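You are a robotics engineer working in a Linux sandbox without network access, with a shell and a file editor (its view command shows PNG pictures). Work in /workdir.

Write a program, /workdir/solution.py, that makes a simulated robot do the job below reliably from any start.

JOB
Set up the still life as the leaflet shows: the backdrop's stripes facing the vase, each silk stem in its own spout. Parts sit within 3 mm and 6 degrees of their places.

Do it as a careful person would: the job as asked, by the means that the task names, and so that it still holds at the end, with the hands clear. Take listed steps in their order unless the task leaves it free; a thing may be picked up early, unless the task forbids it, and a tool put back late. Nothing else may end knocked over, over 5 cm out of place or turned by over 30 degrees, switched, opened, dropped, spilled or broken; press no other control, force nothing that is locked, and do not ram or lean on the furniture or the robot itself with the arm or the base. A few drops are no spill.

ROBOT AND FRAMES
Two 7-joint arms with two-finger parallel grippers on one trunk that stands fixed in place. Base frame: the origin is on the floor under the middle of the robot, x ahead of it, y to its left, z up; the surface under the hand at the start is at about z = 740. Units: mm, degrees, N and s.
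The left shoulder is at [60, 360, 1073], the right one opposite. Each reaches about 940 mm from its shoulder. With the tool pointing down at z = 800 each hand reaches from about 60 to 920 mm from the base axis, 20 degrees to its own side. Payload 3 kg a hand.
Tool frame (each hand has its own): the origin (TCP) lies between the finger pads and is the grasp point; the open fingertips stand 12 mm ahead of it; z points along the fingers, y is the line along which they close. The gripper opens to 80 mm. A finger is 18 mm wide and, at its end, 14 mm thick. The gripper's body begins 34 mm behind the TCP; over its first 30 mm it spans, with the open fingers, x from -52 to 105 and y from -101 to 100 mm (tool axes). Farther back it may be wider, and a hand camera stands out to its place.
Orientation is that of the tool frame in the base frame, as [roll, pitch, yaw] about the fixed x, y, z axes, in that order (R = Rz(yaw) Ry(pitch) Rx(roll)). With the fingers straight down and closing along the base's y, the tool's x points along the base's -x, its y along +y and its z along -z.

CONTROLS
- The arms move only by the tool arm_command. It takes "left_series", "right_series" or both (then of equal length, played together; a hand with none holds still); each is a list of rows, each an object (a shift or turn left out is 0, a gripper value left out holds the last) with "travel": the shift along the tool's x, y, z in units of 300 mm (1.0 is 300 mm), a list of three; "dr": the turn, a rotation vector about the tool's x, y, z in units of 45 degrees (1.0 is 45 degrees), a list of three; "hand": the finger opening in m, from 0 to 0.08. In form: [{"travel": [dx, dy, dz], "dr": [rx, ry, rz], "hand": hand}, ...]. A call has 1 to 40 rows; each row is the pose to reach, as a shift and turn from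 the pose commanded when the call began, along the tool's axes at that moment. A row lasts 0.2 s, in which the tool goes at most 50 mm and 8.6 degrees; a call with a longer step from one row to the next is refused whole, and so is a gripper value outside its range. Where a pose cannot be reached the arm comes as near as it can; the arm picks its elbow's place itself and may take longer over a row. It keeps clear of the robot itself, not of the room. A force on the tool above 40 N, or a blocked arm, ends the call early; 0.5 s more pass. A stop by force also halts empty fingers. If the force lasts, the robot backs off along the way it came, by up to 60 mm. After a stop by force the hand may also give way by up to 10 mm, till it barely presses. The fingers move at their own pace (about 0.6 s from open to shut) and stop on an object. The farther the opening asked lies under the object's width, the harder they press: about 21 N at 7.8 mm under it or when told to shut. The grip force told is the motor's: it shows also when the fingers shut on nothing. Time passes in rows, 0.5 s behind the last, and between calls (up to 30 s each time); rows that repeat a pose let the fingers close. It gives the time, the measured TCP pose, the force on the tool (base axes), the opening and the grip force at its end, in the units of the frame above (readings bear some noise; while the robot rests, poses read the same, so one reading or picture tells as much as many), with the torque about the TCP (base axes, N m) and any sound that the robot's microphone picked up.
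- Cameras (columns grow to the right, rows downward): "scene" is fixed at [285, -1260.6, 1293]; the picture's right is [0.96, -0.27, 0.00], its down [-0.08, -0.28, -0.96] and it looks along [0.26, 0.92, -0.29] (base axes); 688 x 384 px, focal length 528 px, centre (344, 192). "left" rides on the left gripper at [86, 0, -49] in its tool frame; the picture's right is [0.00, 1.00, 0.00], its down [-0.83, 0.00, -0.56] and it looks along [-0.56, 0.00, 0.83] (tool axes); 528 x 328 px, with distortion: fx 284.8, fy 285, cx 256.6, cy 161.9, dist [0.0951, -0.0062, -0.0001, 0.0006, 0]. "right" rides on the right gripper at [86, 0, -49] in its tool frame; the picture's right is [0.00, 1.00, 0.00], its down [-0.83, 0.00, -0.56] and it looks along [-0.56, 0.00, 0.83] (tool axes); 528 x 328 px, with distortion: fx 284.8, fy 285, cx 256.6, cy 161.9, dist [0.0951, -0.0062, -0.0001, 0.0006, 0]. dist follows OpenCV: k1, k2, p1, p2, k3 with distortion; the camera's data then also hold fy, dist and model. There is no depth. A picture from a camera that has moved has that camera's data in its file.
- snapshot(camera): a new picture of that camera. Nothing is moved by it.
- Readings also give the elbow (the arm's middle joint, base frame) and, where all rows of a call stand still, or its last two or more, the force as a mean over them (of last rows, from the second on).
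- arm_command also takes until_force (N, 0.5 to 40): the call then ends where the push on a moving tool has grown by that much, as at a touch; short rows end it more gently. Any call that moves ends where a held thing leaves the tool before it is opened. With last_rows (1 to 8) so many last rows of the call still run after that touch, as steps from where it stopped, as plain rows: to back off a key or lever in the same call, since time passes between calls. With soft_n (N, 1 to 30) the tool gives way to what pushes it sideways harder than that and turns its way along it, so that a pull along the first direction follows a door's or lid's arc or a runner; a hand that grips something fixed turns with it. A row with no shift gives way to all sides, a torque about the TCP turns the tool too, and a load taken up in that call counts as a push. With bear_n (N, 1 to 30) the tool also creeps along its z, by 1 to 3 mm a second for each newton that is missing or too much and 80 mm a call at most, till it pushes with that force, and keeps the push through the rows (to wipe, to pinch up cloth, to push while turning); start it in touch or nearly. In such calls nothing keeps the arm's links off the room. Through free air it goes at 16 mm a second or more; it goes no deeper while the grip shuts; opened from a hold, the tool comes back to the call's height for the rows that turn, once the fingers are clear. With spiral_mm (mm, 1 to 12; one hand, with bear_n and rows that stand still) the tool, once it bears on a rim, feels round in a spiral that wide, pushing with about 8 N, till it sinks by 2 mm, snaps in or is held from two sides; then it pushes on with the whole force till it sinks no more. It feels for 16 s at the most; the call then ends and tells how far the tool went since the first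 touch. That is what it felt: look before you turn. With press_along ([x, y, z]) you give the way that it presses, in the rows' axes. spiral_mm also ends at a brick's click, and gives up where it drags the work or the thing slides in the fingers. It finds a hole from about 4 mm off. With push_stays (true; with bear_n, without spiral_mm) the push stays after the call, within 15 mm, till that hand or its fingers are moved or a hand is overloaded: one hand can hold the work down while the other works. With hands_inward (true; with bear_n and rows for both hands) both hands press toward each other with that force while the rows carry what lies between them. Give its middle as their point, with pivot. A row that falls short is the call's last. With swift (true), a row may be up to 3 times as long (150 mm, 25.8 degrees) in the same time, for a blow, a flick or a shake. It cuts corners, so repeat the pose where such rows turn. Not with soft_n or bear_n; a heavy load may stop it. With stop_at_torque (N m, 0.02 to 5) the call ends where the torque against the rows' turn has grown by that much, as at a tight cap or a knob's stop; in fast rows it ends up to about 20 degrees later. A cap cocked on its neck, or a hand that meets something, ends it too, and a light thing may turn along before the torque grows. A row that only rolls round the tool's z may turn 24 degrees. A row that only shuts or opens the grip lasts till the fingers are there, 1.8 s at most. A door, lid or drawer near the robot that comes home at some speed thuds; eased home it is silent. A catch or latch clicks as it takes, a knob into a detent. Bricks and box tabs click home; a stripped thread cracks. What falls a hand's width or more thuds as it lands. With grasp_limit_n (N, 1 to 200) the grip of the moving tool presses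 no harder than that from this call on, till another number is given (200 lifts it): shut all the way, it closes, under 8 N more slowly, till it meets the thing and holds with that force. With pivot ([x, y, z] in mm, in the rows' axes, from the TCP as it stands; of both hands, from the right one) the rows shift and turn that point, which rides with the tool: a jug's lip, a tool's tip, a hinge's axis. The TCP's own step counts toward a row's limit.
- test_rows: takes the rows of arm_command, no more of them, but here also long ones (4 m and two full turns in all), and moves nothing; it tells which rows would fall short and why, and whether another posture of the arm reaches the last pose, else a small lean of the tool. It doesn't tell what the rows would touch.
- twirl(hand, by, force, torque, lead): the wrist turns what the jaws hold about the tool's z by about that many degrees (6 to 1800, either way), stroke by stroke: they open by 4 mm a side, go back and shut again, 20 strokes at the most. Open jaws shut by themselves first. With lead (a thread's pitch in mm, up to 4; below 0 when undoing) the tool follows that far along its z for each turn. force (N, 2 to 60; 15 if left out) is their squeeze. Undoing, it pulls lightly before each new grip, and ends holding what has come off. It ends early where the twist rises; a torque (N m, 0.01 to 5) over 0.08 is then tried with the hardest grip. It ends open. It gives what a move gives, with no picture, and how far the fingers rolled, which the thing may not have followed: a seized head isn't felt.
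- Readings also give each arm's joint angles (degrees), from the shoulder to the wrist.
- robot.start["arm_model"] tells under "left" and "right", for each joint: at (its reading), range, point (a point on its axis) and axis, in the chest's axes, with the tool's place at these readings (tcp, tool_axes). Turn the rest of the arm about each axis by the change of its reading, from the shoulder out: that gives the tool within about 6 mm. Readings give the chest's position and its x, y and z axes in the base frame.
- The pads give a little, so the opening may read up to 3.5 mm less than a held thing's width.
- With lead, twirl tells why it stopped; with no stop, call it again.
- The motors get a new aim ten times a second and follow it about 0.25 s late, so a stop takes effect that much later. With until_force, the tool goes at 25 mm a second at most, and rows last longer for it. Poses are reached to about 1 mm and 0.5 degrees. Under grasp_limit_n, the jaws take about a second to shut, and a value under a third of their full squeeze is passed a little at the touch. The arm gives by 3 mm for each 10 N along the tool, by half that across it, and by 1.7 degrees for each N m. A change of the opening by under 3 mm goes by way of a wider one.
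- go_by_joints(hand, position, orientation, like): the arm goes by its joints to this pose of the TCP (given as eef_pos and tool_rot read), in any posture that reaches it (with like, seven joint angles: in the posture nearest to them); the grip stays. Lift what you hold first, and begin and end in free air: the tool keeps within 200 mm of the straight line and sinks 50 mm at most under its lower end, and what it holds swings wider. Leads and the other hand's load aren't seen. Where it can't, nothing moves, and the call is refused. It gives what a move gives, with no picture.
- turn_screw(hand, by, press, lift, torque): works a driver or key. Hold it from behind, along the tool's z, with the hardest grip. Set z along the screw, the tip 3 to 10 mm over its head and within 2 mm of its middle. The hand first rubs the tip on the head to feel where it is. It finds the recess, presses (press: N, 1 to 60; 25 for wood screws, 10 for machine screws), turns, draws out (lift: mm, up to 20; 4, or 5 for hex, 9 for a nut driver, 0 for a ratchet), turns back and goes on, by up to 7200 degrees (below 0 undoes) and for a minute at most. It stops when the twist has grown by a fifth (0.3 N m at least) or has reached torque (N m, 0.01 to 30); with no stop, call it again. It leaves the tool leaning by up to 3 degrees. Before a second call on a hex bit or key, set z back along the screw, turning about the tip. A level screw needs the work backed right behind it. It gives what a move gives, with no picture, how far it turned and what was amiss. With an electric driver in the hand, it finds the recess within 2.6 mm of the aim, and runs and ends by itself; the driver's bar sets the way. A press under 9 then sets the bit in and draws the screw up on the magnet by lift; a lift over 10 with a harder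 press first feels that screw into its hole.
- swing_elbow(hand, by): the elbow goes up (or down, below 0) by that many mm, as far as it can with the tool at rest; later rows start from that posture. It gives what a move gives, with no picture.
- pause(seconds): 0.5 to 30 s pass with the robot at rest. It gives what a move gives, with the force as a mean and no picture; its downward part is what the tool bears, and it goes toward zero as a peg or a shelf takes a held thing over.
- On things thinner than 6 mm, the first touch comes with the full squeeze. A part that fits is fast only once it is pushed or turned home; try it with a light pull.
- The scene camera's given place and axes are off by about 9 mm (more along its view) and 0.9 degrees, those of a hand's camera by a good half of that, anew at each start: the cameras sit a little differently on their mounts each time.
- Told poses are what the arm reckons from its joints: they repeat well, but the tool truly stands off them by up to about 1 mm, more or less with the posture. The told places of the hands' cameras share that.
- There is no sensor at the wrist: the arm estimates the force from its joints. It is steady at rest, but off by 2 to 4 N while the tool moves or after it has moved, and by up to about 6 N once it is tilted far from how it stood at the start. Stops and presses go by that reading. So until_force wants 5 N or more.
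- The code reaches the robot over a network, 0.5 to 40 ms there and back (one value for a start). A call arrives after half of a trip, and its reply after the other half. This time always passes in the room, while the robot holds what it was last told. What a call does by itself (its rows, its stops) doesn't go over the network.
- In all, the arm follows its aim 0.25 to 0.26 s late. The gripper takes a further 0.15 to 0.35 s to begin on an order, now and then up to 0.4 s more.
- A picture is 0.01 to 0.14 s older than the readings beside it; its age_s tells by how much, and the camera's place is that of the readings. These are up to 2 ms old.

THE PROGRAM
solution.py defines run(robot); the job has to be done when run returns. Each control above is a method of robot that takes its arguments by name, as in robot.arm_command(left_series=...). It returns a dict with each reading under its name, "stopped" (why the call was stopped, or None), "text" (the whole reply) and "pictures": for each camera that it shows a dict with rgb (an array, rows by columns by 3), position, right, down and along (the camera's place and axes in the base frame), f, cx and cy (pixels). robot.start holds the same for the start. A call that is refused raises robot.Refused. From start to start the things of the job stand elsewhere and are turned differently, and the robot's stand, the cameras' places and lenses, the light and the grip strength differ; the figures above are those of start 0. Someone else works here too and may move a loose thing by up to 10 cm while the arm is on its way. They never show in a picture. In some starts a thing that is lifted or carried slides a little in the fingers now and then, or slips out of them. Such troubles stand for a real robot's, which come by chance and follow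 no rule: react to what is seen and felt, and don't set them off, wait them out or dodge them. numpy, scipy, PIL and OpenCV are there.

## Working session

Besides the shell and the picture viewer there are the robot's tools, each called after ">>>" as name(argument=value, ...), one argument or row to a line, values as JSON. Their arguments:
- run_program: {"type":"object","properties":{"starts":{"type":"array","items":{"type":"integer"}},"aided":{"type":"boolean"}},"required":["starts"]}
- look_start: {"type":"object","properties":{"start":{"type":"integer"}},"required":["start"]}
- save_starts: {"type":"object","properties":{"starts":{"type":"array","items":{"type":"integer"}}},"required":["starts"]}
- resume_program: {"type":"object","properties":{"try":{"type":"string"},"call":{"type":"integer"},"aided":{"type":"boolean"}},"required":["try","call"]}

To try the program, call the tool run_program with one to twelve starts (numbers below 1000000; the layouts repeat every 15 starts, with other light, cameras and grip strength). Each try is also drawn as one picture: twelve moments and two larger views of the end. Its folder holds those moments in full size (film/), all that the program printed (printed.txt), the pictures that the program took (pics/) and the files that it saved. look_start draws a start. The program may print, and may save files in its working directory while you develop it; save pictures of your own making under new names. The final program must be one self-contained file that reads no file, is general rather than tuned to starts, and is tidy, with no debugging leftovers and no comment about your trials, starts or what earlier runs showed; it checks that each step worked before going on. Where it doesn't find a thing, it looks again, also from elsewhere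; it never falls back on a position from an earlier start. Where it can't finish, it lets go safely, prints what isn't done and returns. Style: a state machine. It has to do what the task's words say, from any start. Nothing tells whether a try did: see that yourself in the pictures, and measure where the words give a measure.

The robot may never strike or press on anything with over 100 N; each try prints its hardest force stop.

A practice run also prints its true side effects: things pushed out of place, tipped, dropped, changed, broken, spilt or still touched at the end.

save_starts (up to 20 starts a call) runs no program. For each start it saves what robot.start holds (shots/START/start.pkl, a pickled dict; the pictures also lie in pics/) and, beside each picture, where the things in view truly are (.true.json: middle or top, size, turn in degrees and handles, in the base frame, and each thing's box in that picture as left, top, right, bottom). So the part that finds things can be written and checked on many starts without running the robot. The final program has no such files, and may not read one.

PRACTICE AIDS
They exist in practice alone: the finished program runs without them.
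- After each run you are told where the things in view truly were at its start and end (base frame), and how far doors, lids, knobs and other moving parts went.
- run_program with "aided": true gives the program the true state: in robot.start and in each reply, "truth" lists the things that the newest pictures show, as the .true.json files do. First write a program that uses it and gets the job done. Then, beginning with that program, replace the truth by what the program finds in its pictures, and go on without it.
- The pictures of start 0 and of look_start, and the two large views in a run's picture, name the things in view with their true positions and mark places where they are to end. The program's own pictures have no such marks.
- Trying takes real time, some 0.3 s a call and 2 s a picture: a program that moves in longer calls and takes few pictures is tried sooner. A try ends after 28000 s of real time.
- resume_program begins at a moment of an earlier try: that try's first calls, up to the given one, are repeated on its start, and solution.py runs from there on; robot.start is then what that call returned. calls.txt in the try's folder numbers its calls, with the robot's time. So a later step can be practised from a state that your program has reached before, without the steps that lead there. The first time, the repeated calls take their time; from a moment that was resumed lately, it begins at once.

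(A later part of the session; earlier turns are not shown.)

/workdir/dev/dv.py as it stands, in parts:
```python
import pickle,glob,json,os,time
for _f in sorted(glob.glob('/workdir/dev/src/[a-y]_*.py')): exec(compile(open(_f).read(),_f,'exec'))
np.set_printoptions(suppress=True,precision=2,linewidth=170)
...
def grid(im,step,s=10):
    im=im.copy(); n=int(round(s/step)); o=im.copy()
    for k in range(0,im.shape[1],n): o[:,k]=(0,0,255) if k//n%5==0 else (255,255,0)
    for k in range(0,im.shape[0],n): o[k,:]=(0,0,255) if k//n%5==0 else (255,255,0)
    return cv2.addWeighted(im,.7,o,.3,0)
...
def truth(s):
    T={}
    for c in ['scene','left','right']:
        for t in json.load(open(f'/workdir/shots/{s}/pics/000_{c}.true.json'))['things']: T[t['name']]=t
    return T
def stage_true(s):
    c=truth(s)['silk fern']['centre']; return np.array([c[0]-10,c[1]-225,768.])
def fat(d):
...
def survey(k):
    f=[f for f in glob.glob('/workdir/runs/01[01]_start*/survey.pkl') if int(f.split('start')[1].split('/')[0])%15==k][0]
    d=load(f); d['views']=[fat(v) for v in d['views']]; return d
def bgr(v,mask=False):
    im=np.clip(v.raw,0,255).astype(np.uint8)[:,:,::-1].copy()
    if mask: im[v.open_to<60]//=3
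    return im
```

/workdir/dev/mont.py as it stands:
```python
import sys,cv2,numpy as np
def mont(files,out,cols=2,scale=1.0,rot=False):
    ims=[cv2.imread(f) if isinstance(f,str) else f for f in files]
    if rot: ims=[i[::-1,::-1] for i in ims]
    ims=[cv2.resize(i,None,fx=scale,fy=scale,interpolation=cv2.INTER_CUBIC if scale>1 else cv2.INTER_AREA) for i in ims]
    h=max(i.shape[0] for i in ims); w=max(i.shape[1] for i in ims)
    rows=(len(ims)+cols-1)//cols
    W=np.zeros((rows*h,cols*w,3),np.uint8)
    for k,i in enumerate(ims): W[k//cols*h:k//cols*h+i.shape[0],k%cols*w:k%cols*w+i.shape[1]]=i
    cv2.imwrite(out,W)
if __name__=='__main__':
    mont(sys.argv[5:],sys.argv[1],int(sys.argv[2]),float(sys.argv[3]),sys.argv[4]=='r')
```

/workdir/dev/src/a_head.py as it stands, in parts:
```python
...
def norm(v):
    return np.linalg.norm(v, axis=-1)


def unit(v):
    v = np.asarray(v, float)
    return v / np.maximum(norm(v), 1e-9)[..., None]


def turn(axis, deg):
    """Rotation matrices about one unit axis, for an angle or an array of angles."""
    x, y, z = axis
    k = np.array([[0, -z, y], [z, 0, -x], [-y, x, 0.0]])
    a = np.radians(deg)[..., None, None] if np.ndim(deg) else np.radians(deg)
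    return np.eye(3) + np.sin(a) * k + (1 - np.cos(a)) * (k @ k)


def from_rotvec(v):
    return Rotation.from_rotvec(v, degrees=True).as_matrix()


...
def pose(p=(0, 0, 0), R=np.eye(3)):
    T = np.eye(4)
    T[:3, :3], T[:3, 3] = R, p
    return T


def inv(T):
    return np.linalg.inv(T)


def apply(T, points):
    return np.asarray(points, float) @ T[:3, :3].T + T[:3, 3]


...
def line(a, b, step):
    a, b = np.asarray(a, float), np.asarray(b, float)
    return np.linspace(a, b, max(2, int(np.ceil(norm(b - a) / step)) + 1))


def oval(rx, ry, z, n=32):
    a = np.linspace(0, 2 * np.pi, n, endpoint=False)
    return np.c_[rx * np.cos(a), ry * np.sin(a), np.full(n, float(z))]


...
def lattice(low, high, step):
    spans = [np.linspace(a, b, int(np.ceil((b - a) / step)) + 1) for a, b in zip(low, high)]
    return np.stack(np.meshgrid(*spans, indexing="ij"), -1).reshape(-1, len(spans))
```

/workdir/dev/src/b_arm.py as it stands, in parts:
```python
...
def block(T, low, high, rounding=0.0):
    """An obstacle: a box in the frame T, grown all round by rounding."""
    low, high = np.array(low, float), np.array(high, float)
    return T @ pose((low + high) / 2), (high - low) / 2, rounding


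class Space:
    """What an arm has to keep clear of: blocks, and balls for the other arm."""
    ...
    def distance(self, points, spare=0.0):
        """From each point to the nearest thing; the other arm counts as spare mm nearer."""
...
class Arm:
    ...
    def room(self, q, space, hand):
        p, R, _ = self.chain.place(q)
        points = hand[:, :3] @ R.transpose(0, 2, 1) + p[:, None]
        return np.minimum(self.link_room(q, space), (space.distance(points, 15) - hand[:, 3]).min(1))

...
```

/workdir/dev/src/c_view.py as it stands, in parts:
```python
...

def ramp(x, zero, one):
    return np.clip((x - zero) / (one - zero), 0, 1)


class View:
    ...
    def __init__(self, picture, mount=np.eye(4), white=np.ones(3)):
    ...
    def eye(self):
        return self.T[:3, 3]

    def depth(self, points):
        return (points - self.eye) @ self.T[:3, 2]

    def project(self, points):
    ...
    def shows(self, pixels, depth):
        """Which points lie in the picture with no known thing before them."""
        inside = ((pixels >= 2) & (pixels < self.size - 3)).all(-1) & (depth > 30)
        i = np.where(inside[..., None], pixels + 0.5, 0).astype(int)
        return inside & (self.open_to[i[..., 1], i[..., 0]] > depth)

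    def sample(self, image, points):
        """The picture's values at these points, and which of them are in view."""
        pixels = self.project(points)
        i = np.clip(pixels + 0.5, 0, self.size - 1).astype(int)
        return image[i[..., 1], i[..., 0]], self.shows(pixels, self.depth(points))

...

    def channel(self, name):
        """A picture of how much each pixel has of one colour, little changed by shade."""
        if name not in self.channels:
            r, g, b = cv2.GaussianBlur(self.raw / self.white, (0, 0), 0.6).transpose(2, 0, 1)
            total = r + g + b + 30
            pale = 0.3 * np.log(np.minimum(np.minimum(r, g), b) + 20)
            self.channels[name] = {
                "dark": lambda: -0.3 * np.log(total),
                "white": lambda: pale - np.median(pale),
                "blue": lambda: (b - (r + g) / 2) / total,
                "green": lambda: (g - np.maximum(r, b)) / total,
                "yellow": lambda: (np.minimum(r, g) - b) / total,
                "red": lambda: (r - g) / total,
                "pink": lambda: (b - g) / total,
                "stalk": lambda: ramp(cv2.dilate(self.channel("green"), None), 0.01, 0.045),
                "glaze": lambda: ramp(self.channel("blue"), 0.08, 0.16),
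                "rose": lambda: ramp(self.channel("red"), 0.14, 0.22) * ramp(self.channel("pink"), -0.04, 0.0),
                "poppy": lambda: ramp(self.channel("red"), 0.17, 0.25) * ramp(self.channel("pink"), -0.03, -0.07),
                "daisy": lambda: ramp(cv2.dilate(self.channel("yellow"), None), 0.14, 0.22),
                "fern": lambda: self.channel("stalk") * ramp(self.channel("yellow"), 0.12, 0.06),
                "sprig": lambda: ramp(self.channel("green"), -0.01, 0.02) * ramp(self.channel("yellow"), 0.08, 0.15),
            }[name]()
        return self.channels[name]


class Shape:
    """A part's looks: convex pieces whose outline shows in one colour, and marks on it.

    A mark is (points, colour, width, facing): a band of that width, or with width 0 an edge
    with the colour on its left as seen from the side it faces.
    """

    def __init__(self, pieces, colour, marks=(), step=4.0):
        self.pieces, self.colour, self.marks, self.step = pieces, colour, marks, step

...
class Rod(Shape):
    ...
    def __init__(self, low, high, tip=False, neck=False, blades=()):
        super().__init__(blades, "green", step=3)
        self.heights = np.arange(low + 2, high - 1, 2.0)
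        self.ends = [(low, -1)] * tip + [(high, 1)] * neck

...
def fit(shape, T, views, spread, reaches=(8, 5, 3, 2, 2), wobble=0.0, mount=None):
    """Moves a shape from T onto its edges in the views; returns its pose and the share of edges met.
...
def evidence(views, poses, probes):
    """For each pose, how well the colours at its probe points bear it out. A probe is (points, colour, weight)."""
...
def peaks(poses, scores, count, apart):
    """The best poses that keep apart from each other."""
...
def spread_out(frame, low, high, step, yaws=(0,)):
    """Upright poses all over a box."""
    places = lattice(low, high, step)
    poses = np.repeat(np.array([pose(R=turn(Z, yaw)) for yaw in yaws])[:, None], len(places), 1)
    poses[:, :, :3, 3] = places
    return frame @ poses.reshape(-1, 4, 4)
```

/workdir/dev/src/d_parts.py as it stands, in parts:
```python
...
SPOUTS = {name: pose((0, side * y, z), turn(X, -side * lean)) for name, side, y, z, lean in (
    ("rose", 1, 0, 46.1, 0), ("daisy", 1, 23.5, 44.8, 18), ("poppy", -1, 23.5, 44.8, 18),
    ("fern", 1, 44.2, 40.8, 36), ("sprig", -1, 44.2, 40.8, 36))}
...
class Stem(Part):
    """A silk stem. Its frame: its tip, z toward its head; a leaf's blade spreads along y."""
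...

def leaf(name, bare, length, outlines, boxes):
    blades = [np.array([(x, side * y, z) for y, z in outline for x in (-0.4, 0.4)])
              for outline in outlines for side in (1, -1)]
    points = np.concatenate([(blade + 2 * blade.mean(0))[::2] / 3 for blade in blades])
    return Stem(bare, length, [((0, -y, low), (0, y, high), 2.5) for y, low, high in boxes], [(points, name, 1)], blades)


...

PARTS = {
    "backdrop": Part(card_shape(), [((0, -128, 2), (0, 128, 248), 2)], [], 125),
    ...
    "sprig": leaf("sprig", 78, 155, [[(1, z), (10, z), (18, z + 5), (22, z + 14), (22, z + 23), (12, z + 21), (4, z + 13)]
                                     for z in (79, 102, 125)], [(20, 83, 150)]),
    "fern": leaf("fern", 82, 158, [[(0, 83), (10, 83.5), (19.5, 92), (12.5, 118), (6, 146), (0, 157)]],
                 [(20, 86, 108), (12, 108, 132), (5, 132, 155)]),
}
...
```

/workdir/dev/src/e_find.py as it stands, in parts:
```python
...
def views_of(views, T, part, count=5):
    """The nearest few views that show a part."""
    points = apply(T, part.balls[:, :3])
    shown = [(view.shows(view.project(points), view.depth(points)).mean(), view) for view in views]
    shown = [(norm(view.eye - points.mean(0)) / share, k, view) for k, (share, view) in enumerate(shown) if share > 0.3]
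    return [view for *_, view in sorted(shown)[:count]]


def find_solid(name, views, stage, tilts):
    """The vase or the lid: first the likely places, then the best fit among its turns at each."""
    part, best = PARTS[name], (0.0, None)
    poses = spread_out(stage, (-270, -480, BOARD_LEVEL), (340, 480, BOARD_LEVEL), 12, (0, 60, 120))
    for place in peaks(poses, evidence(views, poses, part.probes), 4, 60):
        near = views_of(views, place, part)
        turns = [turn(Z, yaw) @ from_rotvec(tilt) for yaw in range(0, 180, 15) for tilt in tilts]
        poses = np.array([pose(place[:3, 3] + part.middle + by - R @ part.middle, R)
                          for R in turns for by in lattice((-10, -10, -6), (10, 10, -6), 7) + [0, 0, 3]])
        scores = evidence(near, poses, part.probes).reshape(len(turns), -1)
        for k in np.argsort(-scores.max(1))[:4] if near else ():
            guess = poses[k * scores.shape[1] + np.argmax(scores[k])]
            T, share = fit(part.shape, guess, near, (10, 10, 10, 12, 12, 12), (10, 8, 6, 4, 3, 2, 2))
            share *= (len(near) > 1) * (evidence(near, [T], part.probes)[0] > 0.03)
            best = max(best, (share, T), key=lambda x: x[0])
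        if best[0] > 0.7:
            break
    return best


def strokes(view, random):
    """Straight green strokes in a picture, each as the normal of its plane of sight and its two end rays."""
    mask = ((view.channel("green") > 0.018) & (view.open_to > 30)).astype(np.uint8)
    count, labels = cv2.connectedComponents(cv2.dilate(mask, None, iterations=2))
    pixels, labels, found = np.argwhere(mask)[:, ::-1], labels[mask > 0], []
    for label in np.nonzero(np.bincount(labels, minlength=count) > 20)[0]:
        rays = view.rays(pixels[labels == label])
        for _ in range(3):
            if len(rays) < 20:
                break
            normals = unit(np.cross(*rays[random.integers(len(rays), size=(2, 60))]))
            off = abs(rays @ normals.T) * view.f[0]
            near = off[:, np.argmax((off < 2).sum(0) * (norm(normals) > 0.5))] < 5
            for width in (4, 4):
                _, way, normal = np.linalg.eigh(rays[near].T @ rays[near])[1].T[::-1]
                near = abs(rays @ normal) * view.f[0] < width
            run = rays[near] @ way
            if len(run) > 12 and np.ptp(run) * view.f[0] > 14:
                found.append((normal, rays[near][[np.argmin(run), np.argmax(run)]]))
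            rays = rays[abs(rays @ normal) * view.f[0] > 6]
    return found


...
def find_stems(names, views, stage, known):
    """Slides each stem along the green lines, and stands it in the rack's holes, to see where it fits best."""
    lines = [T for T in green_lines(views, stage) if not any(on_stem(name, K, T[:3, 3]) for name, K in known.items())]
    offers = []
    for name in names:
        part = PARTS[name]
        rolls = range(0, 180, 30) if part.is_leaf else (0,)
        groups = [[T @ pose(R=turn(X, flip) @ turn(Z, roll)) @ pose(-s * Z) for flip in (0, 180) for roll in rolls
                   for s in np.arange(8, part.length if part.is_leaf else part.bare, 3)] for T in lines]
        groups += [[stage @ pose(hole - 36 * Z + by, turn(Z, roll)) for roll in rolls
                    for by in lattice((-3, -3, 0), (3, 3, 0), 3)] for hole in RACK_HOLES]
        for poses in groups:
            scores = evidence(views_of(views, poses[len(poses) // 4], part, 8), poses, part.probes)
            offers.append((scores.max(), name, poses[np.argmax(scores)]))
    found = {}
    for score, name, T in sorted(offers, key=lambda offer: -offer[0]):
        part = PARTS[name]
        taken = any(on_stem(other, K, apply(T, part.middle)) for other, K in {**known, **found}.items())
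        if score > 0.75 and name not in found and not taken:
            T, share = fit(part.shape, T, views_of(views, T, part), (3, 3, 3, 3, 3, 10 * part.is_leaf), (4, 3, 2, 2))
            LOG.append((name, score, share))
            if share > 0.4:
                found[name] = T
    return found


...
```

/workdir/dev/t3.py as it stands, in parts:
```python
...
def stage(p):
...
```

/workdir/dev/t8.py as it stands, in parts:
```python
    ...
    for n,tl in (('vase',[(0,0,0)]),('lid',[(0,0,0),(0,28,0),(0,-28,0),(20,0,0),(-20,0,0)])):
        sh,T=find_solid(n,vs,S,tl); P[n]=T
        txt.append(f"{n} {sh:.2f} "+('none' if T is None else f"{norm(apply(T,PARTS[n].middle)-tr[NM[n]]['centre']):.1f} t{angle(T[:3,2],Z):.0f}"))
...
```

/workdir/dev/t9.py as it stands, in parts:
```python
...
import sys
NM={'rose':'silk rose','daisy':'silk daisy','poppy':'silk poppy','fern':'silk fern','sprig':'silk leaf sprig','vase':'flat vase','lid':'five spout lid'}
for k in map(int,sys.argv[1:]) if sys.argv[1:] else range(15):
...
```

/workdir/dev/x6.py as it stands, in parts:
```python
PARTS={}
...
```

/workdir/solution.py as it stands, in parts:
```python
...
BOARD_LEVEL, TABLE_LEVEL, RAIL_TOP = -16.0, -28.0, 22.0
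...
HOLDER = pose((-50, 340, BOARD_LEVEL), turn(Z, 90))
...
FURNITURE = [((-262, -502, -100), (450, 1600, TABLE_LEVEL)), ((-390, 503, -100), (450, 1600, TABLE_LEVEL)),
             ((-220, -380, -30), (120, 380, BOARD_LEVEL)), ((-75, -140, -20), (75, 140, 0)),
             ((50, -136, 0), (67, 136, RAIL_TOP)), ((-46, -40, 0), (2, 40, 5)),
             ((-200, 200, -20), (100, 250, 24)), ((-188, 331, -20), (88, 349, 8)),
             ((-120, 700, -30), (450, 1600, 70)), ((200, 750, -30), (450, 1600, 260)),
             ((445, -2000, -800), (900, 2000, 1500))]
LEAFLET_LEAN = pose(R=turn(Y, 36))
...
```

View /tmp/a.png

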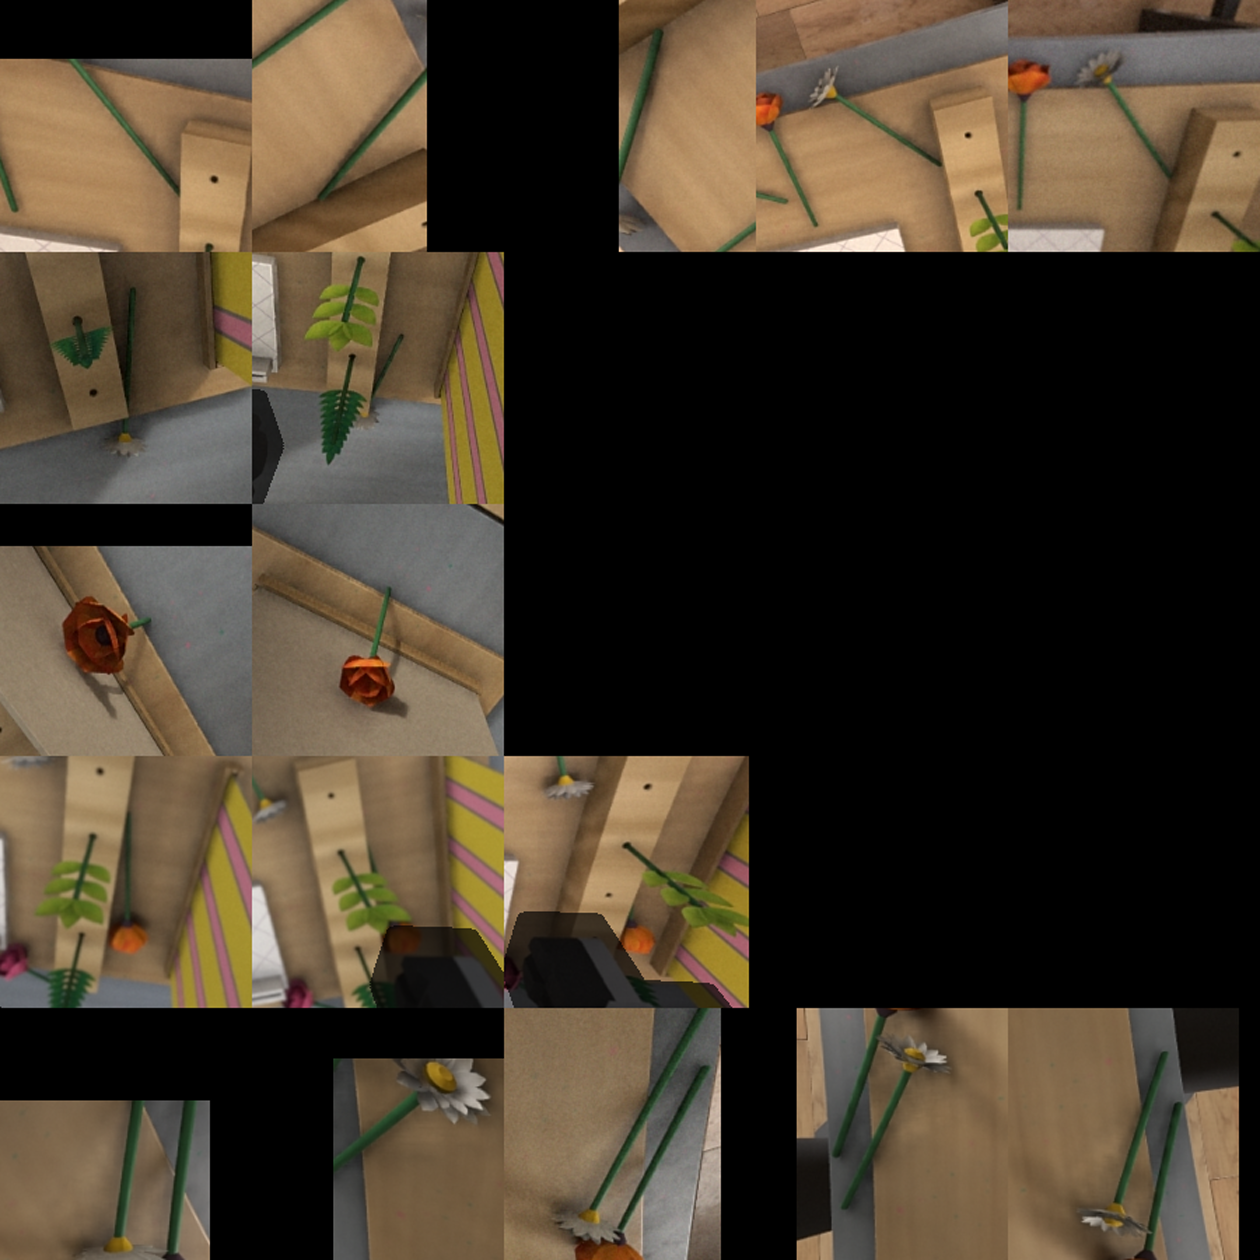

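```bash
cd /workdir/dev; cat > /tmp/a.py <<'EOF'
import sys; sys.path.insert(0,'/workdir/dev')
from dv import *
import matplotlib; matplotlib.use('Agg'); import matplotlib.pyplot as plt
NM={'rose':'silk rose','daisy':'silk daisy','poppy':'silk poppy','fern':'silk fern','sprig':'silk leaf sprig','vase':'flat vase','lid':'five spout lid'}
D={}
def add(n,vs,pts):
    for v in vs:
        im=cv2.GaussianBlur(v.raw/v.white,(0,0),.6); c,s=v.sample(im,pts); D.setdefault(n,[]).append(c[s])
for k in range(15):
    d=survey(k); vs=d['views']; S=d['stage']; tr=truth(k)
    F=find_stems(['rose','daisy','poppy'],vs,S,{})
    for n,T in F.items():
        if norm(apply(T,PARTS[n].middle)-tr[NM[n]]['centre'])>6: continue
        w=views_of(vs,T,PARTS[n],6)
        add('stalk',w,apply(T,line(10*Z,90*Z,20)))
        if n=='daisy': add('calyx',w,apply(T,line(134*Z,137*Z,2))); add('petal',w,apply(T,oval(14,14,142,5)))
        else: add(n,w,apply(T,line((PARTS[n].bare+14)*Z,(PARTS[n].bare+26)*Z,5)))
    for n,x,p in (('sprig',-110,[(0,12,88),(0,-12,110),(0,12,134)]),('fern',10,[(0,7,88),(0,-7,105),(0,0,125)])):
        T=S@pose((x,225,-12)); add(n,[v for v in views_of(vs,T,PARTS[n],8) if abs(unit(v.eye-apply(T,110*Z))[0])>.4],apply(T,p))
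    add('wood',vs,apply(S,[(-150,-200,-16),(-100,290,-16),(50,-250,-16),(-140,235,24),(100,170,-16)]))
    add('table',vs,apply(S,[(-240,-200,-28),(150,0,-28),(200,200,-28)]))
    add('card',vs,apply(S@HOLDER,[(-4,0,120),(-4,62,120),(-4,31,120)]))
    c=np.array(tr[NM['lid']]['centre']); add('lid',vs,c[None])
    add('stage',vs,apply(S,[(-50,90,0),(20,-90,0)]))
pickle.dump(D,open('/tmp/col.pkl','wb'))
fig,ax=plt.subplots(1,2,figsize=(16,9))
for (n,c),col in zip(D.items(),plt.cm.tab20.colors[::2]+plt.cm.tab20.colors[1::2]):
    c=np.concatenate(c); r,g,b=c.T; t=r+g+b+30
    ax[0].scatter((r-g)/t,(g-b)/t,s=4,label=n,color=col); ax[1].scatter(t,(g-b)/t,s=4,color=col)
ax[0].legend(markerscale=4); ax[0].grid(); plt.tight_layout(); plt.savefig('/tmp/a.png',dpi=85)
EOF
python3 /tmp/a.py
```

```text
Traceback (most recent call last):
  File "/tmp/a.py", line 3, in <module>
    import matplotlib; matplotlib.use('Agg'); import matplotlib.pyplot as plt
    ^^^^^^^^^^^^^^^^^
ModuleNotFoundError: No module named 'matplotlib'
```

View /tmp/a.png

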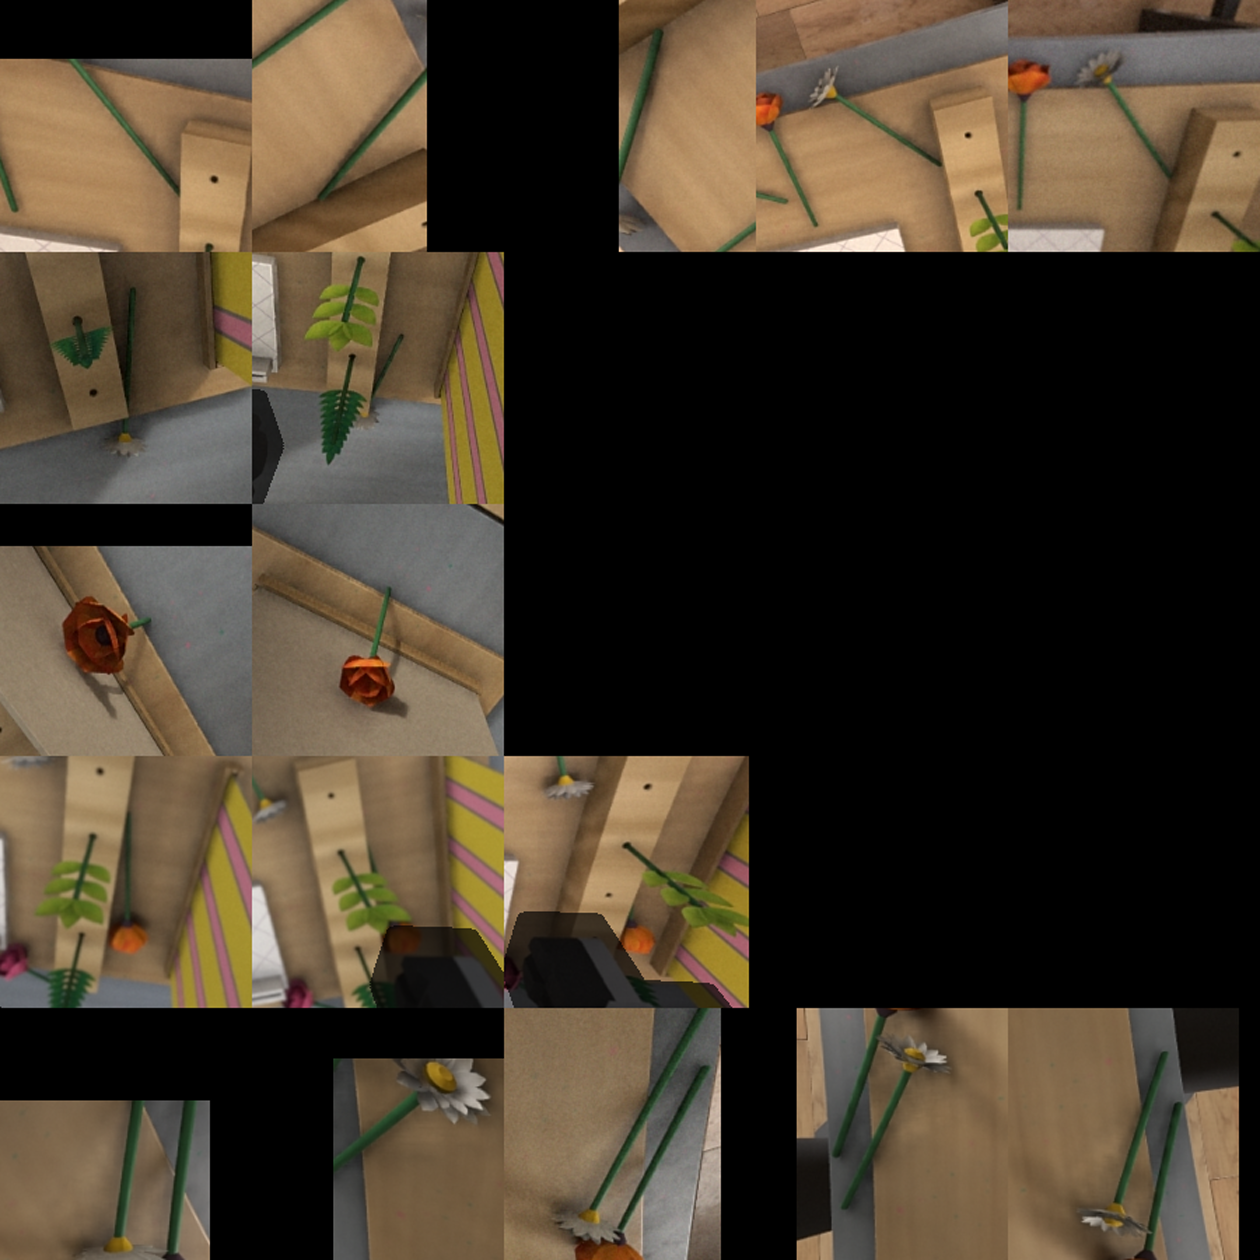

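```bash
cd /workdir/dev; python3 - <<'EOF'
s=open('/tmp/a.py').read().replace("import matplotlib; matplotlib.use('Agg'); import matplotlib.pyplot as plt\n","")
s=s[:s.index('fig,ax')]+'''
im=np.full((700,900,3),255,np.uint8)
for a in np.arange(-.3,.6,.1):
    cv2.line(im,(int((a+.3)*1000),0),(int((a+.3)*1000),700),(200,200,200)); cv2.putText(im,f'{a:.1f}',(int((a+.3)*1000),690),0,.4,(0,0,0))
    cv2.line(im,(0,int((.5-a)*1000)),(900,int((.5-a)*1000)),(200,200,200)); cv2.putText(im,f'{a:.1f}',(0,int((.5-a)*1000)),0,.4,(0,0,0))
cols=[(0,150,0),(200,0,200),(0,200,255),(150,150,150),(0,80,255),(0,230,130),(90,60,0),(40,80,130),(255,0,0),(0,0,0),(255,220,0),(180,130,255)]
for i,((n,c),col) in enumerate(zip(D.items(),cols)):
    c=np.concatenate(c); r,g,b=c.T; t=r+g+b+30
    for x,y in zip((r-g)/t,(g-b)/t): cv2.circle(im,(int((x+.3)*1000),int((.5-y)*1000)),1,col,-1)
    cv2.putText(im,n,(780,20+20*i),0,.6,col,2)
cv2.imwrite('/tmp/a.png',im)
'''
open('/tmp/a.py','w').write(s)
EOF
python3 /tmp/a.py
```

```text
(no output)
```

View /tmp/a.png

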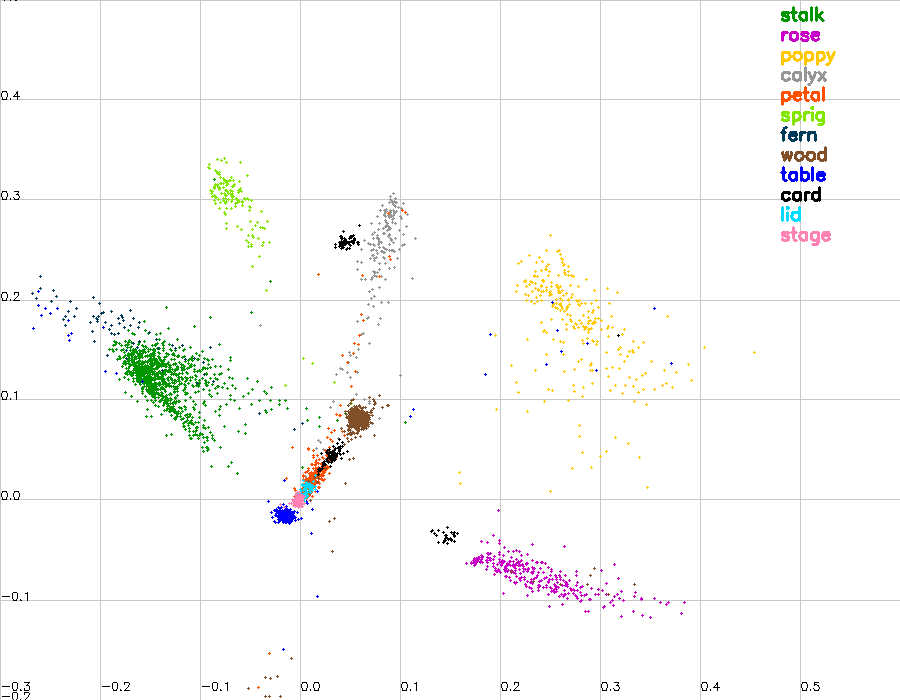

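```bash
cd /workdir/dev; python3 - <<'EOF'
s=open('src/c_view.py').read()
a=s.index('    def channel(self, name):'); b=s.index('class Shape:')
s=s[:a]+'''    def channel(self, name):
        """A picture of how much each pixel has of one colour, little changed by shade."""
        if name not in self.channels:
            r, g, b = cv2.GaussianBlur(self.raw / self.white, (0, 0), 0.6).transpose(2, 0, 1)
            total = r + g + b + 30
            if name in HUES:
                red, yellow, near, far, grown = HUES[name]
                image = ramp(np.hypot((r - g) / total - red, (g - b) / total - yellow), far, near)
                self.channels[name] = cv2.dilate(image, None, iterations=grown)
            else:
                self.channels[name] = {
                    "dark": lambda: -0.3 * np.log(total),
                    "white": lambda: 0.3 * np.log(np.minimum(np.minimum(r, g), b) + 20),
                    "blue": lambda: (b - (r + g) / 2) / total,
                    "green": lambda: (g - np.maximum(r, b)) / total,
                    "lime": lambda: (g - (r + b) / 2) / total,
                    "yellow": lambda: (np.minimum(r, g) - b) / total,
                    "stalk": lambda: ramp(cv2.dilate(self.channel("green"), None), 0.01, 0.045),
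                    "glaze": lambda: ramp(self.channel("blue"), 0.08, 0.16),
                }[name]()
        return self.channels[name]


'''+s[b:]
s=s.replace('''def ramp(x, zero, one):''','''# Hues: shares of red over green and of green over blue, the distances at which they fade, pixels to grow by.
HUES = {"rose": (0.25, -0.08, 0.07, 0.11, 0), "poppy": (0.28, 0.18, 0.08, 0.14, 0), "daisy": (0.08, 0.27, 0.05, 0.1, 1),
        "fern": (-0.19, 0.17, 0.07, 0.12, 0), "sprig": (-0.065, 0.3, 0.06, 0.11, 0), "china": (0.004, 0.008, 0.016, 0.03, 0)}


def ramp(x, zero, one):''')
s=s.replace('super().__init__(blades, "green", step=3)','super().__init__(blades, "lime", step=3)')
open('src/c_view.py','w').write(s)
s=open('src/d_parts.py').read()
a=s.index('def leaf('); b=s.index('PARTS = {')
s=s[:a]+'''def leaf(name, bare, length, outlines, boxes, inside):
    blades = [np.array([(x, side * y, z) for y, z in outline for x in (-0.4, 0.4)])
              for outline in outlines for side in (1, -1)]
    outside = [(13, bare - 20), (13, bare - 10), (12, length + 6), (30, bare + 30)]
    inside, outside = (np.array([(0, side * y, z) for y, z in points for side in (1, -1)]) for points in (inside, outside))
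    return Stem(bare, length, [((0, -y, low), (0, y, high), 2.5) for y, low, high in boxes],
                [(inside, name, 1), (outside, name, -0.7)], blades)


def lid_probes():
    inside = np.r_[oval(15, 36, 13, 10), [apply(S, -8 * Z) for S in SPOUTS.values()]]
    outside = oval(42, 66, 0, 16)
    return [(inside, "china", 1), (outside, "china", -1), (inside, "white", 2), (outside, "white", -2)]


'''+s[b:]
s=s.replace('''for z in (79, 102, 125)], [(20, 83, 150)]),''','''for z in (78, 101, 124)] + [[(0, 124), (7.5, 138), (5, 147), (0, 154)]],
                  [(20, 83, 150)], [(12, 88), (12, 111), (12, 134), (3, 143)]),''')
s=s.replace('''(5, 132, 155)]),''','''(5, 132, 155)], [(7, 87), (13, 90), (9, 102), (7, 118), (3, 138)]),''')
open('src/d_parts.py','w').write(s)
s=open('src/e_find.py').read()
s=s.replace('''            offers.append((scores.max(), name''','''            offers.append((scores.max() + 0.3 * (k >= len(lines)), name''').replace("for poses in groups:","for k, poses in enumerate(groups):")
s=s.replace("score > 0.75","score > 1.1")
open('src/e_find.py','w').write(s)
EOF
python3 t8.py
```

```text
0 | leaflet [ 301. -249.] 1 (true [ 297. -245.] 1.0) | vase 0.60 2.1 t1 | lid 0.30 343.1 t8 | rose 1.70/0.78 1.4 | daisy 1.58/0.94 3.3 | poppy 1.66/0.90 4.7 | sprig 1.54/0.57 4.7 | fern 1.36/0.59 1.1 | 0.6 5.2 2.4s
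1 | leaflet [ 318. -259.] -2 (true [ 314. -259.] -2.0) | vase 0.65 0.9 t1 | lid 0.29 215.6 t10 | rose 1.81/0.83 1.0 | daisy 1.73/0.90 2.7 | poppy 1.87/0.93 2.2 | sprig 1.61/0.58 4.1 | fern 1.49/0.61 1.9 | 0.5 5.4 2.6s
2 | leaflet [ 296. -259.] 8 | vase 0.56 3.2 t1 | lid 0.32 326.7 t30 | rose 1.85/0.96 2.5 | daisy 1.53/0.75 0.7 | poppy 1.79/0.94 3.7 | sprig 1.47/0.50 3.6 | fern 1.26/0.54 1.2 | 0.4 5.2 2.3s
3 | leaflet [ 260. -271.] -1 | vase 0.61 0.7 t2 | lid 0.28 425.6 t14 | rose 1.69/0.87 6.4 | daisy 1.67/0.94 1.9 | poppy 1.25/0.69 8.9 | sprig 1.36/0.50 3.1 | fern 1.27/0.56 0.4 | 0.5 5.4 2.4s
4 | leaflet [ 245. -268.] -1 (true [ 243. -264.] -1.0) | vase 0.52 0.9 t1 | lid 0.27 410.0 t7 | rose 1.84/0.94 2.7 | daisy 1.52/0.97 1.9 | poppy 1.36/0.92 1.7 | sprig 1.58/0.50 3.1 | fern 1.40/0.47 8.0 | 0.6 5.7 2.4s
5 | leaflet [ 300. -245.] 7 | vase 0.59 2.3 t2 | lid 0.32 272.9 t24 | rose 1.85/0.98 2.2 | daisy 1.58/0.91 1.0 | poppy 1.81/0.98 1.5 | sprig 1.50/0.52 3.5 | fern 1.33/0.68 1.0 | 0.5 5.7 2.3s
6 | leaflet [ 279. -251.] -2 (true [ 276. -251.] -1.0) | vase 0.68 1.8 t1 | lid 0.28 359.5 t15 | rose 1.56/0.95 2.4 | daisy 1.66/0.72 2.3 | poppy 1.84/0.85 1.8 | sprig 1.60/0.50 2.1 | fern 1.43/0.63 0.8 | 0.5 5.2 2.5s
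7 | leaflet [ 287. -245.] 3 | vase 0.65 1.0 t1 | lid 0.29 593.5 t30 | rose 1.80/0.98 2.5 | daisy 1.69/1.00 1.1 | poppy 1.83/0.94 1.1 | sprig 1.61/0.60 3.8 | fern 1.61/0.74 1.6 | 0.6 5.9 2.9s
8 | leaflet none | vase 0.61 2.2 t2 | lid 0.30 144.8 t16 | rose 1.73/0.79 2.2 | daisy 1.60/0.92 1.6 | poppy 1.84/0.98 2.9 | sprig 1.50/0.54 3.3 | fern 1.50/0.62 1.2 | 0.6 6.5 2.9s
9 | leaflet [ 248. -265.] 1 | vase 0.68 1.9 t1 | lid 0.31 154.9 t8 | rose 1.83/0.71 4.8 | daisy 1.62/0.94 3.5 | poppy 1.79/0.91 1.9 | sprig 1.47/0.54 4.6 | fern 1.41/0.56 2.5 | 0.6 6.2 2.6s
10 | leaflet [ 260. -250.] -7 | vase 0.77 1.6 t1 | lid 0.30 292.8 t45 | rose 1.71/0.81 1.4 | daisy 1.65/0.94 4.1 | poppy 1.83/0.62 3.3 | sprig 1.50/0.54 2.8 | fern 1.46/0.66 1.5 | 0.6 4.5 2.7s
11 | leaflet [ 290. -230.] -8 | vase 0.52 3.1 t2 | lid 0.31 384.5 t22 | rose 1.84/0.95 1.8 | daisy 1.64/0.87 2.0 | poppy 1.66/0.86 1.0 | sprig 1.54/0.55 3.4 | fern 1.52/0.69 2.3 | 0.6 6.2 2.5s
12 | leaflet [ 260. -260.] 3 | vase 0.62 0.6 t1 | lid 0.32 145.3 t7 | rose 1.83/0.93 2.4 | daisy NONE | poppy NONE | sprig 1.54/0.56 3.5 | fern 1.51/0.64 2.4 | 0.5 5.8 2.2s
13 | leaflet [ 272. -265.] 2 | vase 0.73 1.8 t1 | lid 0.31 215.4 t12 | rose 1.83/0.95 1.7 | daisy 1.78/0.91 1.0 | poppy 1.57/1.00 2.3 | sprig 1.56/0.60 3.6 | fern 1.54/0.68 1.0 | 0.6 4.4 2.5s
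14 | leaflet [ 317. -244.] 0 | vase 0.59 1.8 t1 | lid 0.32 239.5 t17 | rose 1.88/0.96 2.0 | daisy 1.71/0.97 0.7 | poppy 1.79/0.92 2.4 | sprig 1.47/0.59 4.2 | fern 1.31/0.68 1.2 | 0.6 6.1 1.6s
```

```bash
cd /workdir/dev; python3 - <<'EOF'
s=open('src/c_view.py').read()
s=s.replace('''"white": lambda: 0.3 * np.log(np.minimum(np.minimum(r, g), b) + 20),''','''"white": lambda: 0.3 * np.log((np.minimum(np.minimum(r, g), b) + 20) / (np.median(b) + 20)),''')
open('src/c_view.py','w').write(s)
EOF
cat > /tmp/a.py <<'EOF'
import sys; sys.path.insert(0,'/workdir/dev')
from dv import *
rows=[]
for k in (1,2,8,11):
    d=survey(k); vs=d['views']; S=d['stage']; c=np.array(truth(k)['five spout lid']['centre'])
    best=sorted([(norm(v.eye-c),i) for i,v in enumerate(vs) if v.shows(v.project(c[None]),v.depth(c[None]))[0]])
    v=vs[best[1][1]]
    g=lambda x:cv2.cvtColor(np.clip(x*255,0,255).astype(np.uint8),cv2.COLOR_GRAY2BGR)
    rows.append(np.concatenate([bgr(v),g(v.channel('china')),g(v.channel('white')*1.5+.4)],1))
    poses = spread_out(S, (-270, -480, BOARD_LEVEL), (340, 480, BOARD_LEVEL), 12, (0, 60, 120))
    sc=evidence(vs,poses,PARTS['lid'].probes)
    print(k,len(best),(c-S[:3,3]).round(),[(apply(inv(S),p[:3,3])[:2].round(),evidence(vs,[p],PARTS['lid'].probes).round(2)) for p in peaks(poses,sc,6,60)])
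cv2.imwrite('/tmp/a.png',cv2.resize(np.concatenate(rows),None,fx=.8,fy=.8))
EOF
python3 /tmp/a.py
```

```text
1 10 [-192.  -83.    8.] [(array([ 5., 72.]), array([1.27])), (array([-31., -72.]), array([1.24])), (array([-55.,  60.]), array([1.19])), (array([  29., -108.]), array([1.03])), (array([53., 24.]), array([0.99])), (array([-43., 120.]), array([0.98]))]
2 4 [-211. -206.    8.] [(array([-210., -204.]), array([0.82])), (array([-55.,  96.]), array([0.75])), (array([-55., -96.]), array([0.75])), (array([196., -72.]), array([0.71])), (array([53., 96.]), array([0.65])), (array([ 53., -96.]), array([0.64]))]
8 14 [142. -98.  -0.] [(array([17., 60.]), array([1.28])), (array([-31., -72.]), array([1.27])), (array([ 29., -36.]), array([1.24])), (array([-55.,  60.]), array([1.18])), (array([  29., -108.]), array([1.15])), (array([-31., 120.]), array([1.05]))]
11 3 [-124. -327.    8.] [(array([-126., -324.]), array([0.75])), (array([232., -36.]), array([0.74])), (array([-55.,  96.]), array([0.74])), (array([-55., -84.]), array([0.73])), (array([41.,  0.]), array([0.64])), (array([ 208., -192.]), array([0.63]))]
```

View /tmp/a.png

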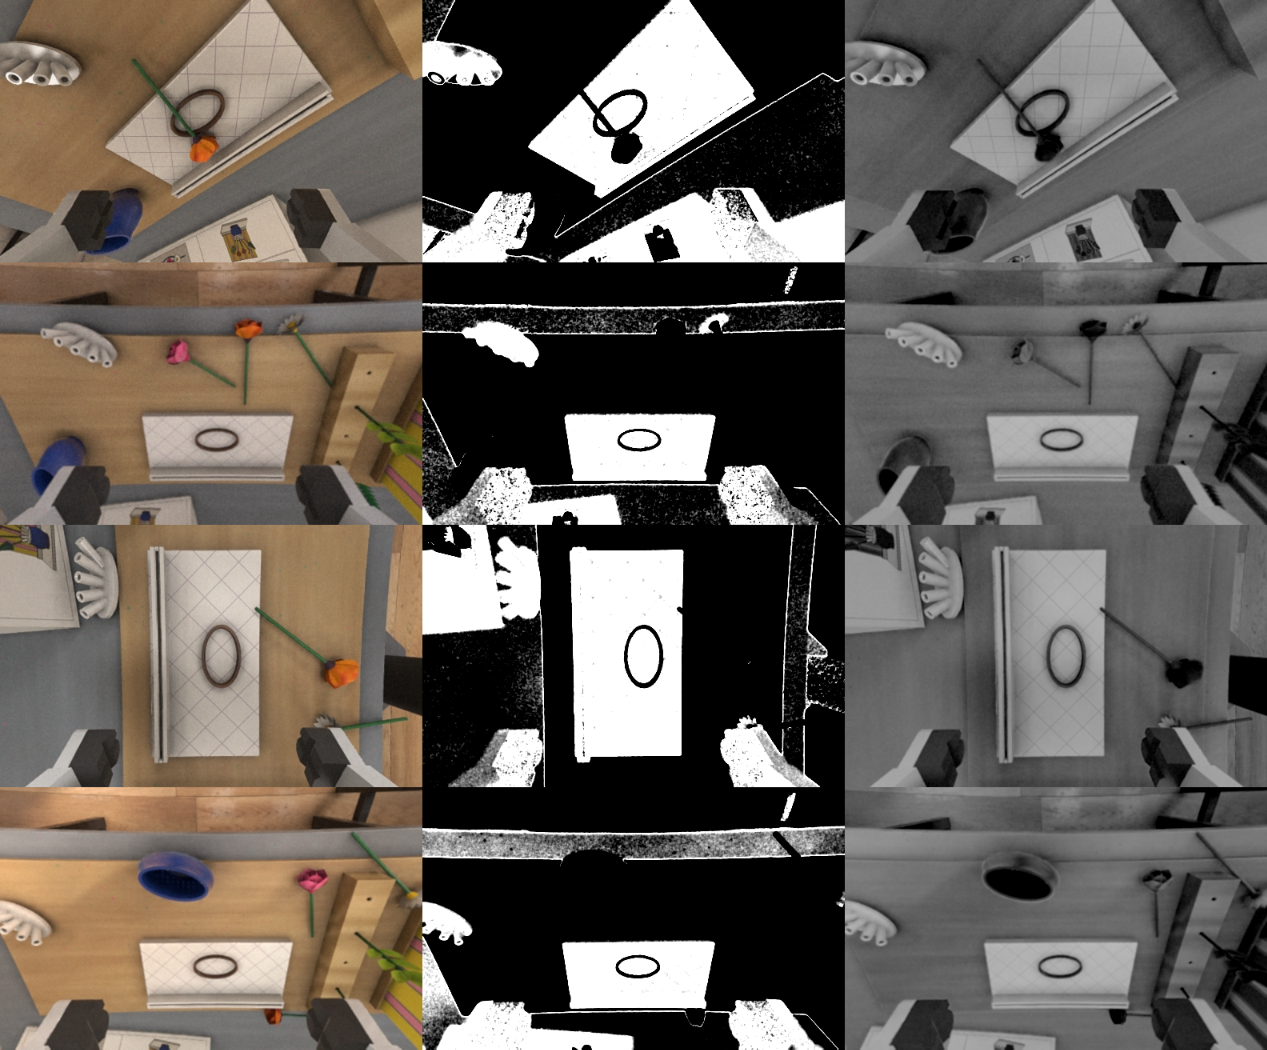

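```bash
cd /workdir/dev; python3 - <<'EOF'
s=open('src/e_find.py').read()
a=s.index('def find_solid('); b=s.index('def strokes(')
s=s[:a]+'''def standing(stage, low, high, step, yaws):
    """Upright poses all over a rectangle, each on the table, the board or the stage."""
    poses = spread_out(np.eye(4), (*low, TABLE_LEVEL), (*high, TABLE_LEVEL), step, yaws)
    for low, high in FURNITURE[2:4]:
        poses[((poses[:, :2, 3] > low[:2]) & (poses[:, :2, 3] < high[:2])).all(1), 2, 3] = high[2]
    return stage @ poses


def find_solid(name, views, stage, room):
    """The vase or the lid: first the likely places, then the best fit among its turns at each."""
    part, best = PARTS[name], (0.45, None)
    poses = standing(stage, (-270, -480), (340, 480), 12, (0, 60, 120))
    poses = poses[room.distance(poses[:, :3, 3] + 30 * Z) > 15]
    tilts = [(0, 0, 0)] + [(0, 28, 0), (0, -28, 0), (16, 0, 0), (-16, 0, 0)] * (name == "lid")
    turns = [turn(Z, yaw) @ from_rotvec(tilt) for yaw in range(0, 180, 15) for tilt in tilts]
    for place in peaks(poses, evidence(views, poses, part.probes), 5, 60):
        near = views_of(views, place, part)
        poses = np.array([pose(place[:3, 3] + part.middle + by - R @ part.middle, R)
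                          for R in turns for by in lattice((-10, -10, -6), (10, 10, 6), 7)])
        scores = evidence(near, poses, part.probes).reshape(len(turns), -1)
        for k in np.argsort(-scores.max(1))[:4] if len(near) > 1 and best[0] < 0.7 else ():
            guess = poses[k * scores.shape[1] + np.argmax(scores[k])]
            T, share = fit(part.shape, guess, near, (10, 10, 10, 12, 12, 12), (10, 8, 6, 4, 3, 2, 2))
            if share > best[0] and evidence(near, [T], part.probes)[0] > 0.3:
                best = share, T
    return best


'''+s[b:]
open('src/e_find.py','w').write(s)
s=open('t8.py').read()
s=s.replace("sh,T=find_solid(n,vs,S,tl)","sh,T=find_solid(n,vs,S,Space([block(S,*f) for f in FURNITURE]+([] if Lf is None else [block(Lf@LEAFLET_LEAN,(-3,-214,0),(200,214,332))])))")
open('t8.py','w').write(s)
EOF
python3 t8.py | cut -d'|' -f1-4,10
```

```text
0 | leaflet [ 301. -249.] 1 (true [ 297. -245.] 1.0) | vase 0.60 2.1 t1 | lid 0.89 1.3 t0 | 0.7 5.3 2.6s
1 | leaflet [ 318. -259.] -2 (true [ 314. -259.] -2.0) | vase 0.66 0.9 t1 | lid 0.92 0.6 t0 | 0.6 4.6 2.6s
2 | leaflet [ 295. -259.] 8 | vase 0.55 3.2 t1 | lid 0.68 0.5 t2 | 0.5 6.5 2.3s
3 | leaflet [ 260. -272.] -1 | vase 0.61 0.7 t2 | lid 0.92 1.0 t2 | 0.5 3.8 2.3s
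4 | leaflet [ 245. -268.] -1 (true [ 243. -264.] -1.0) | vase 0.52 0.9 t1 | lid 0.91 1.5 t0 | 0.5 4.2 2.3s
5 | leaflet [ 301. -247.] 7 | vase 0.60 2.4 t2 | lid 0.88 1.0 t28 | 0.5 4.5 2.3s
6 | leaflet [ 279. -251.] -2 (true [ 276. -251.] -1.0) | vase 0.67 1.8 t1 | lid 0.83 1.1 t1 | 0.5 3.9 2.7s
7 | leaflet [ 287. -245.] 3 | vase 0.65 1.0 t1 | lid 0.91 0.5 t0 | 1.4 10.8 2.7s
8 | leaflet [ 295. -245.] 5 | vase 0.61 2.2 t2 | lid 0.75 1.2 t27 | 0.7 5.0 2.9s
9 | leaflet [ 248. -268.] 1 | vase 0.68 2.0 t1 | lid 0.81 3.2 t1 | 0.6 5.1 2.6s
10 | leaflet [ 260. -250.] -7 | vase 0.80 1.8 t1 | lid 0.85 1.5 t0 | 0.6 2.6 2.7s
11 | leaflet [ 290. -230.] -8 | vase 0.52 3.1 t2 | lid 0.90 1.2 t1 | 0.7 5.4 2.6s
12 | leaflet [ 260. -260.] 3 | vase 0.62 0.6 t0 | lid 0.69 0.8 t1 | 0.6 6.8 2.2s
13 | leaflet [ 272. -265.] 2 | vase 0.74 1.8 t1 | lid 0.95 0.5 t0 | 0.6 2.7 2.4s
14 | leaflet [ 317. -244.] 0 | vase 0.58 1.7 t1 | lid 0.77 0.6 t1 | 0.6 5.2 1.7s
```

```bash
cd /workdir; ls start0/pics; python3 - <<'EOF'
import cv2,numpy as np
a=cv2.imread('start0/pics/000_scene.png'); b=cv2.imread('start0/pics/000_left.png'); c=cv2.imread('start0/pics/000_right.png'); print(a.shape,b.shape)
cv2.imwrite('/tmp/a.png',cv2.resize(a,None,fx=1376/a.shape[1],fy=1376/a.shape[1],interpolation=cv2.INTER_CUBIC))
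EOF
cat start0/pics/000_scene.json | head -c 1500; ls runs/008_start0; tail -5 runs/008_start0/printed.txt
```

```text
000_left.json
000_left.png
000_right.json
000_right.png
000_scene.json
000_scene.png
(384, 688, 3) (328, 528, 3)
{"position": [285.0, -1260.6, 1293.0], "right": [0.9619, -0.2734, 0.0], "down": [-0.0789, -0.2777, -0.9574], "along": [0.2618, 0.9209, -0.2887], "f": 527.5, "cx": 344.0, "cy": 192.0, "age_s": 0.045}calls.txt
film
film.png
lid_0.pkl
lid_0.png
lid_1.pkl
lid_1.png
lid_2.pkl
lid_2.png
lid_3.pkl
lid_3.png
lid_4.pkl
lid_4.png
pics
printed.txt
solution.py
   truth lid_3 flat vase [632.0, -26.0, 812.0] 91.0 0 [768.0, 856.0]
   truth lid_3 five spout lid [633.0, -27.0, 871.0] 90.0 0 [847.0, 895.0]
   truth lid_4 striped backdrop [707.0, -25.0, 893.0] -90.0 3 [768.0, 1018.0]
   truth lid_4 flat vase [632.0, -26.0, 812.0] 91.0 0 [768.0, 856.0]
   truth lid_4 five spout lid [633.0, -27.0, 871.0] 90.0 0 [847.0, 895.0]
```

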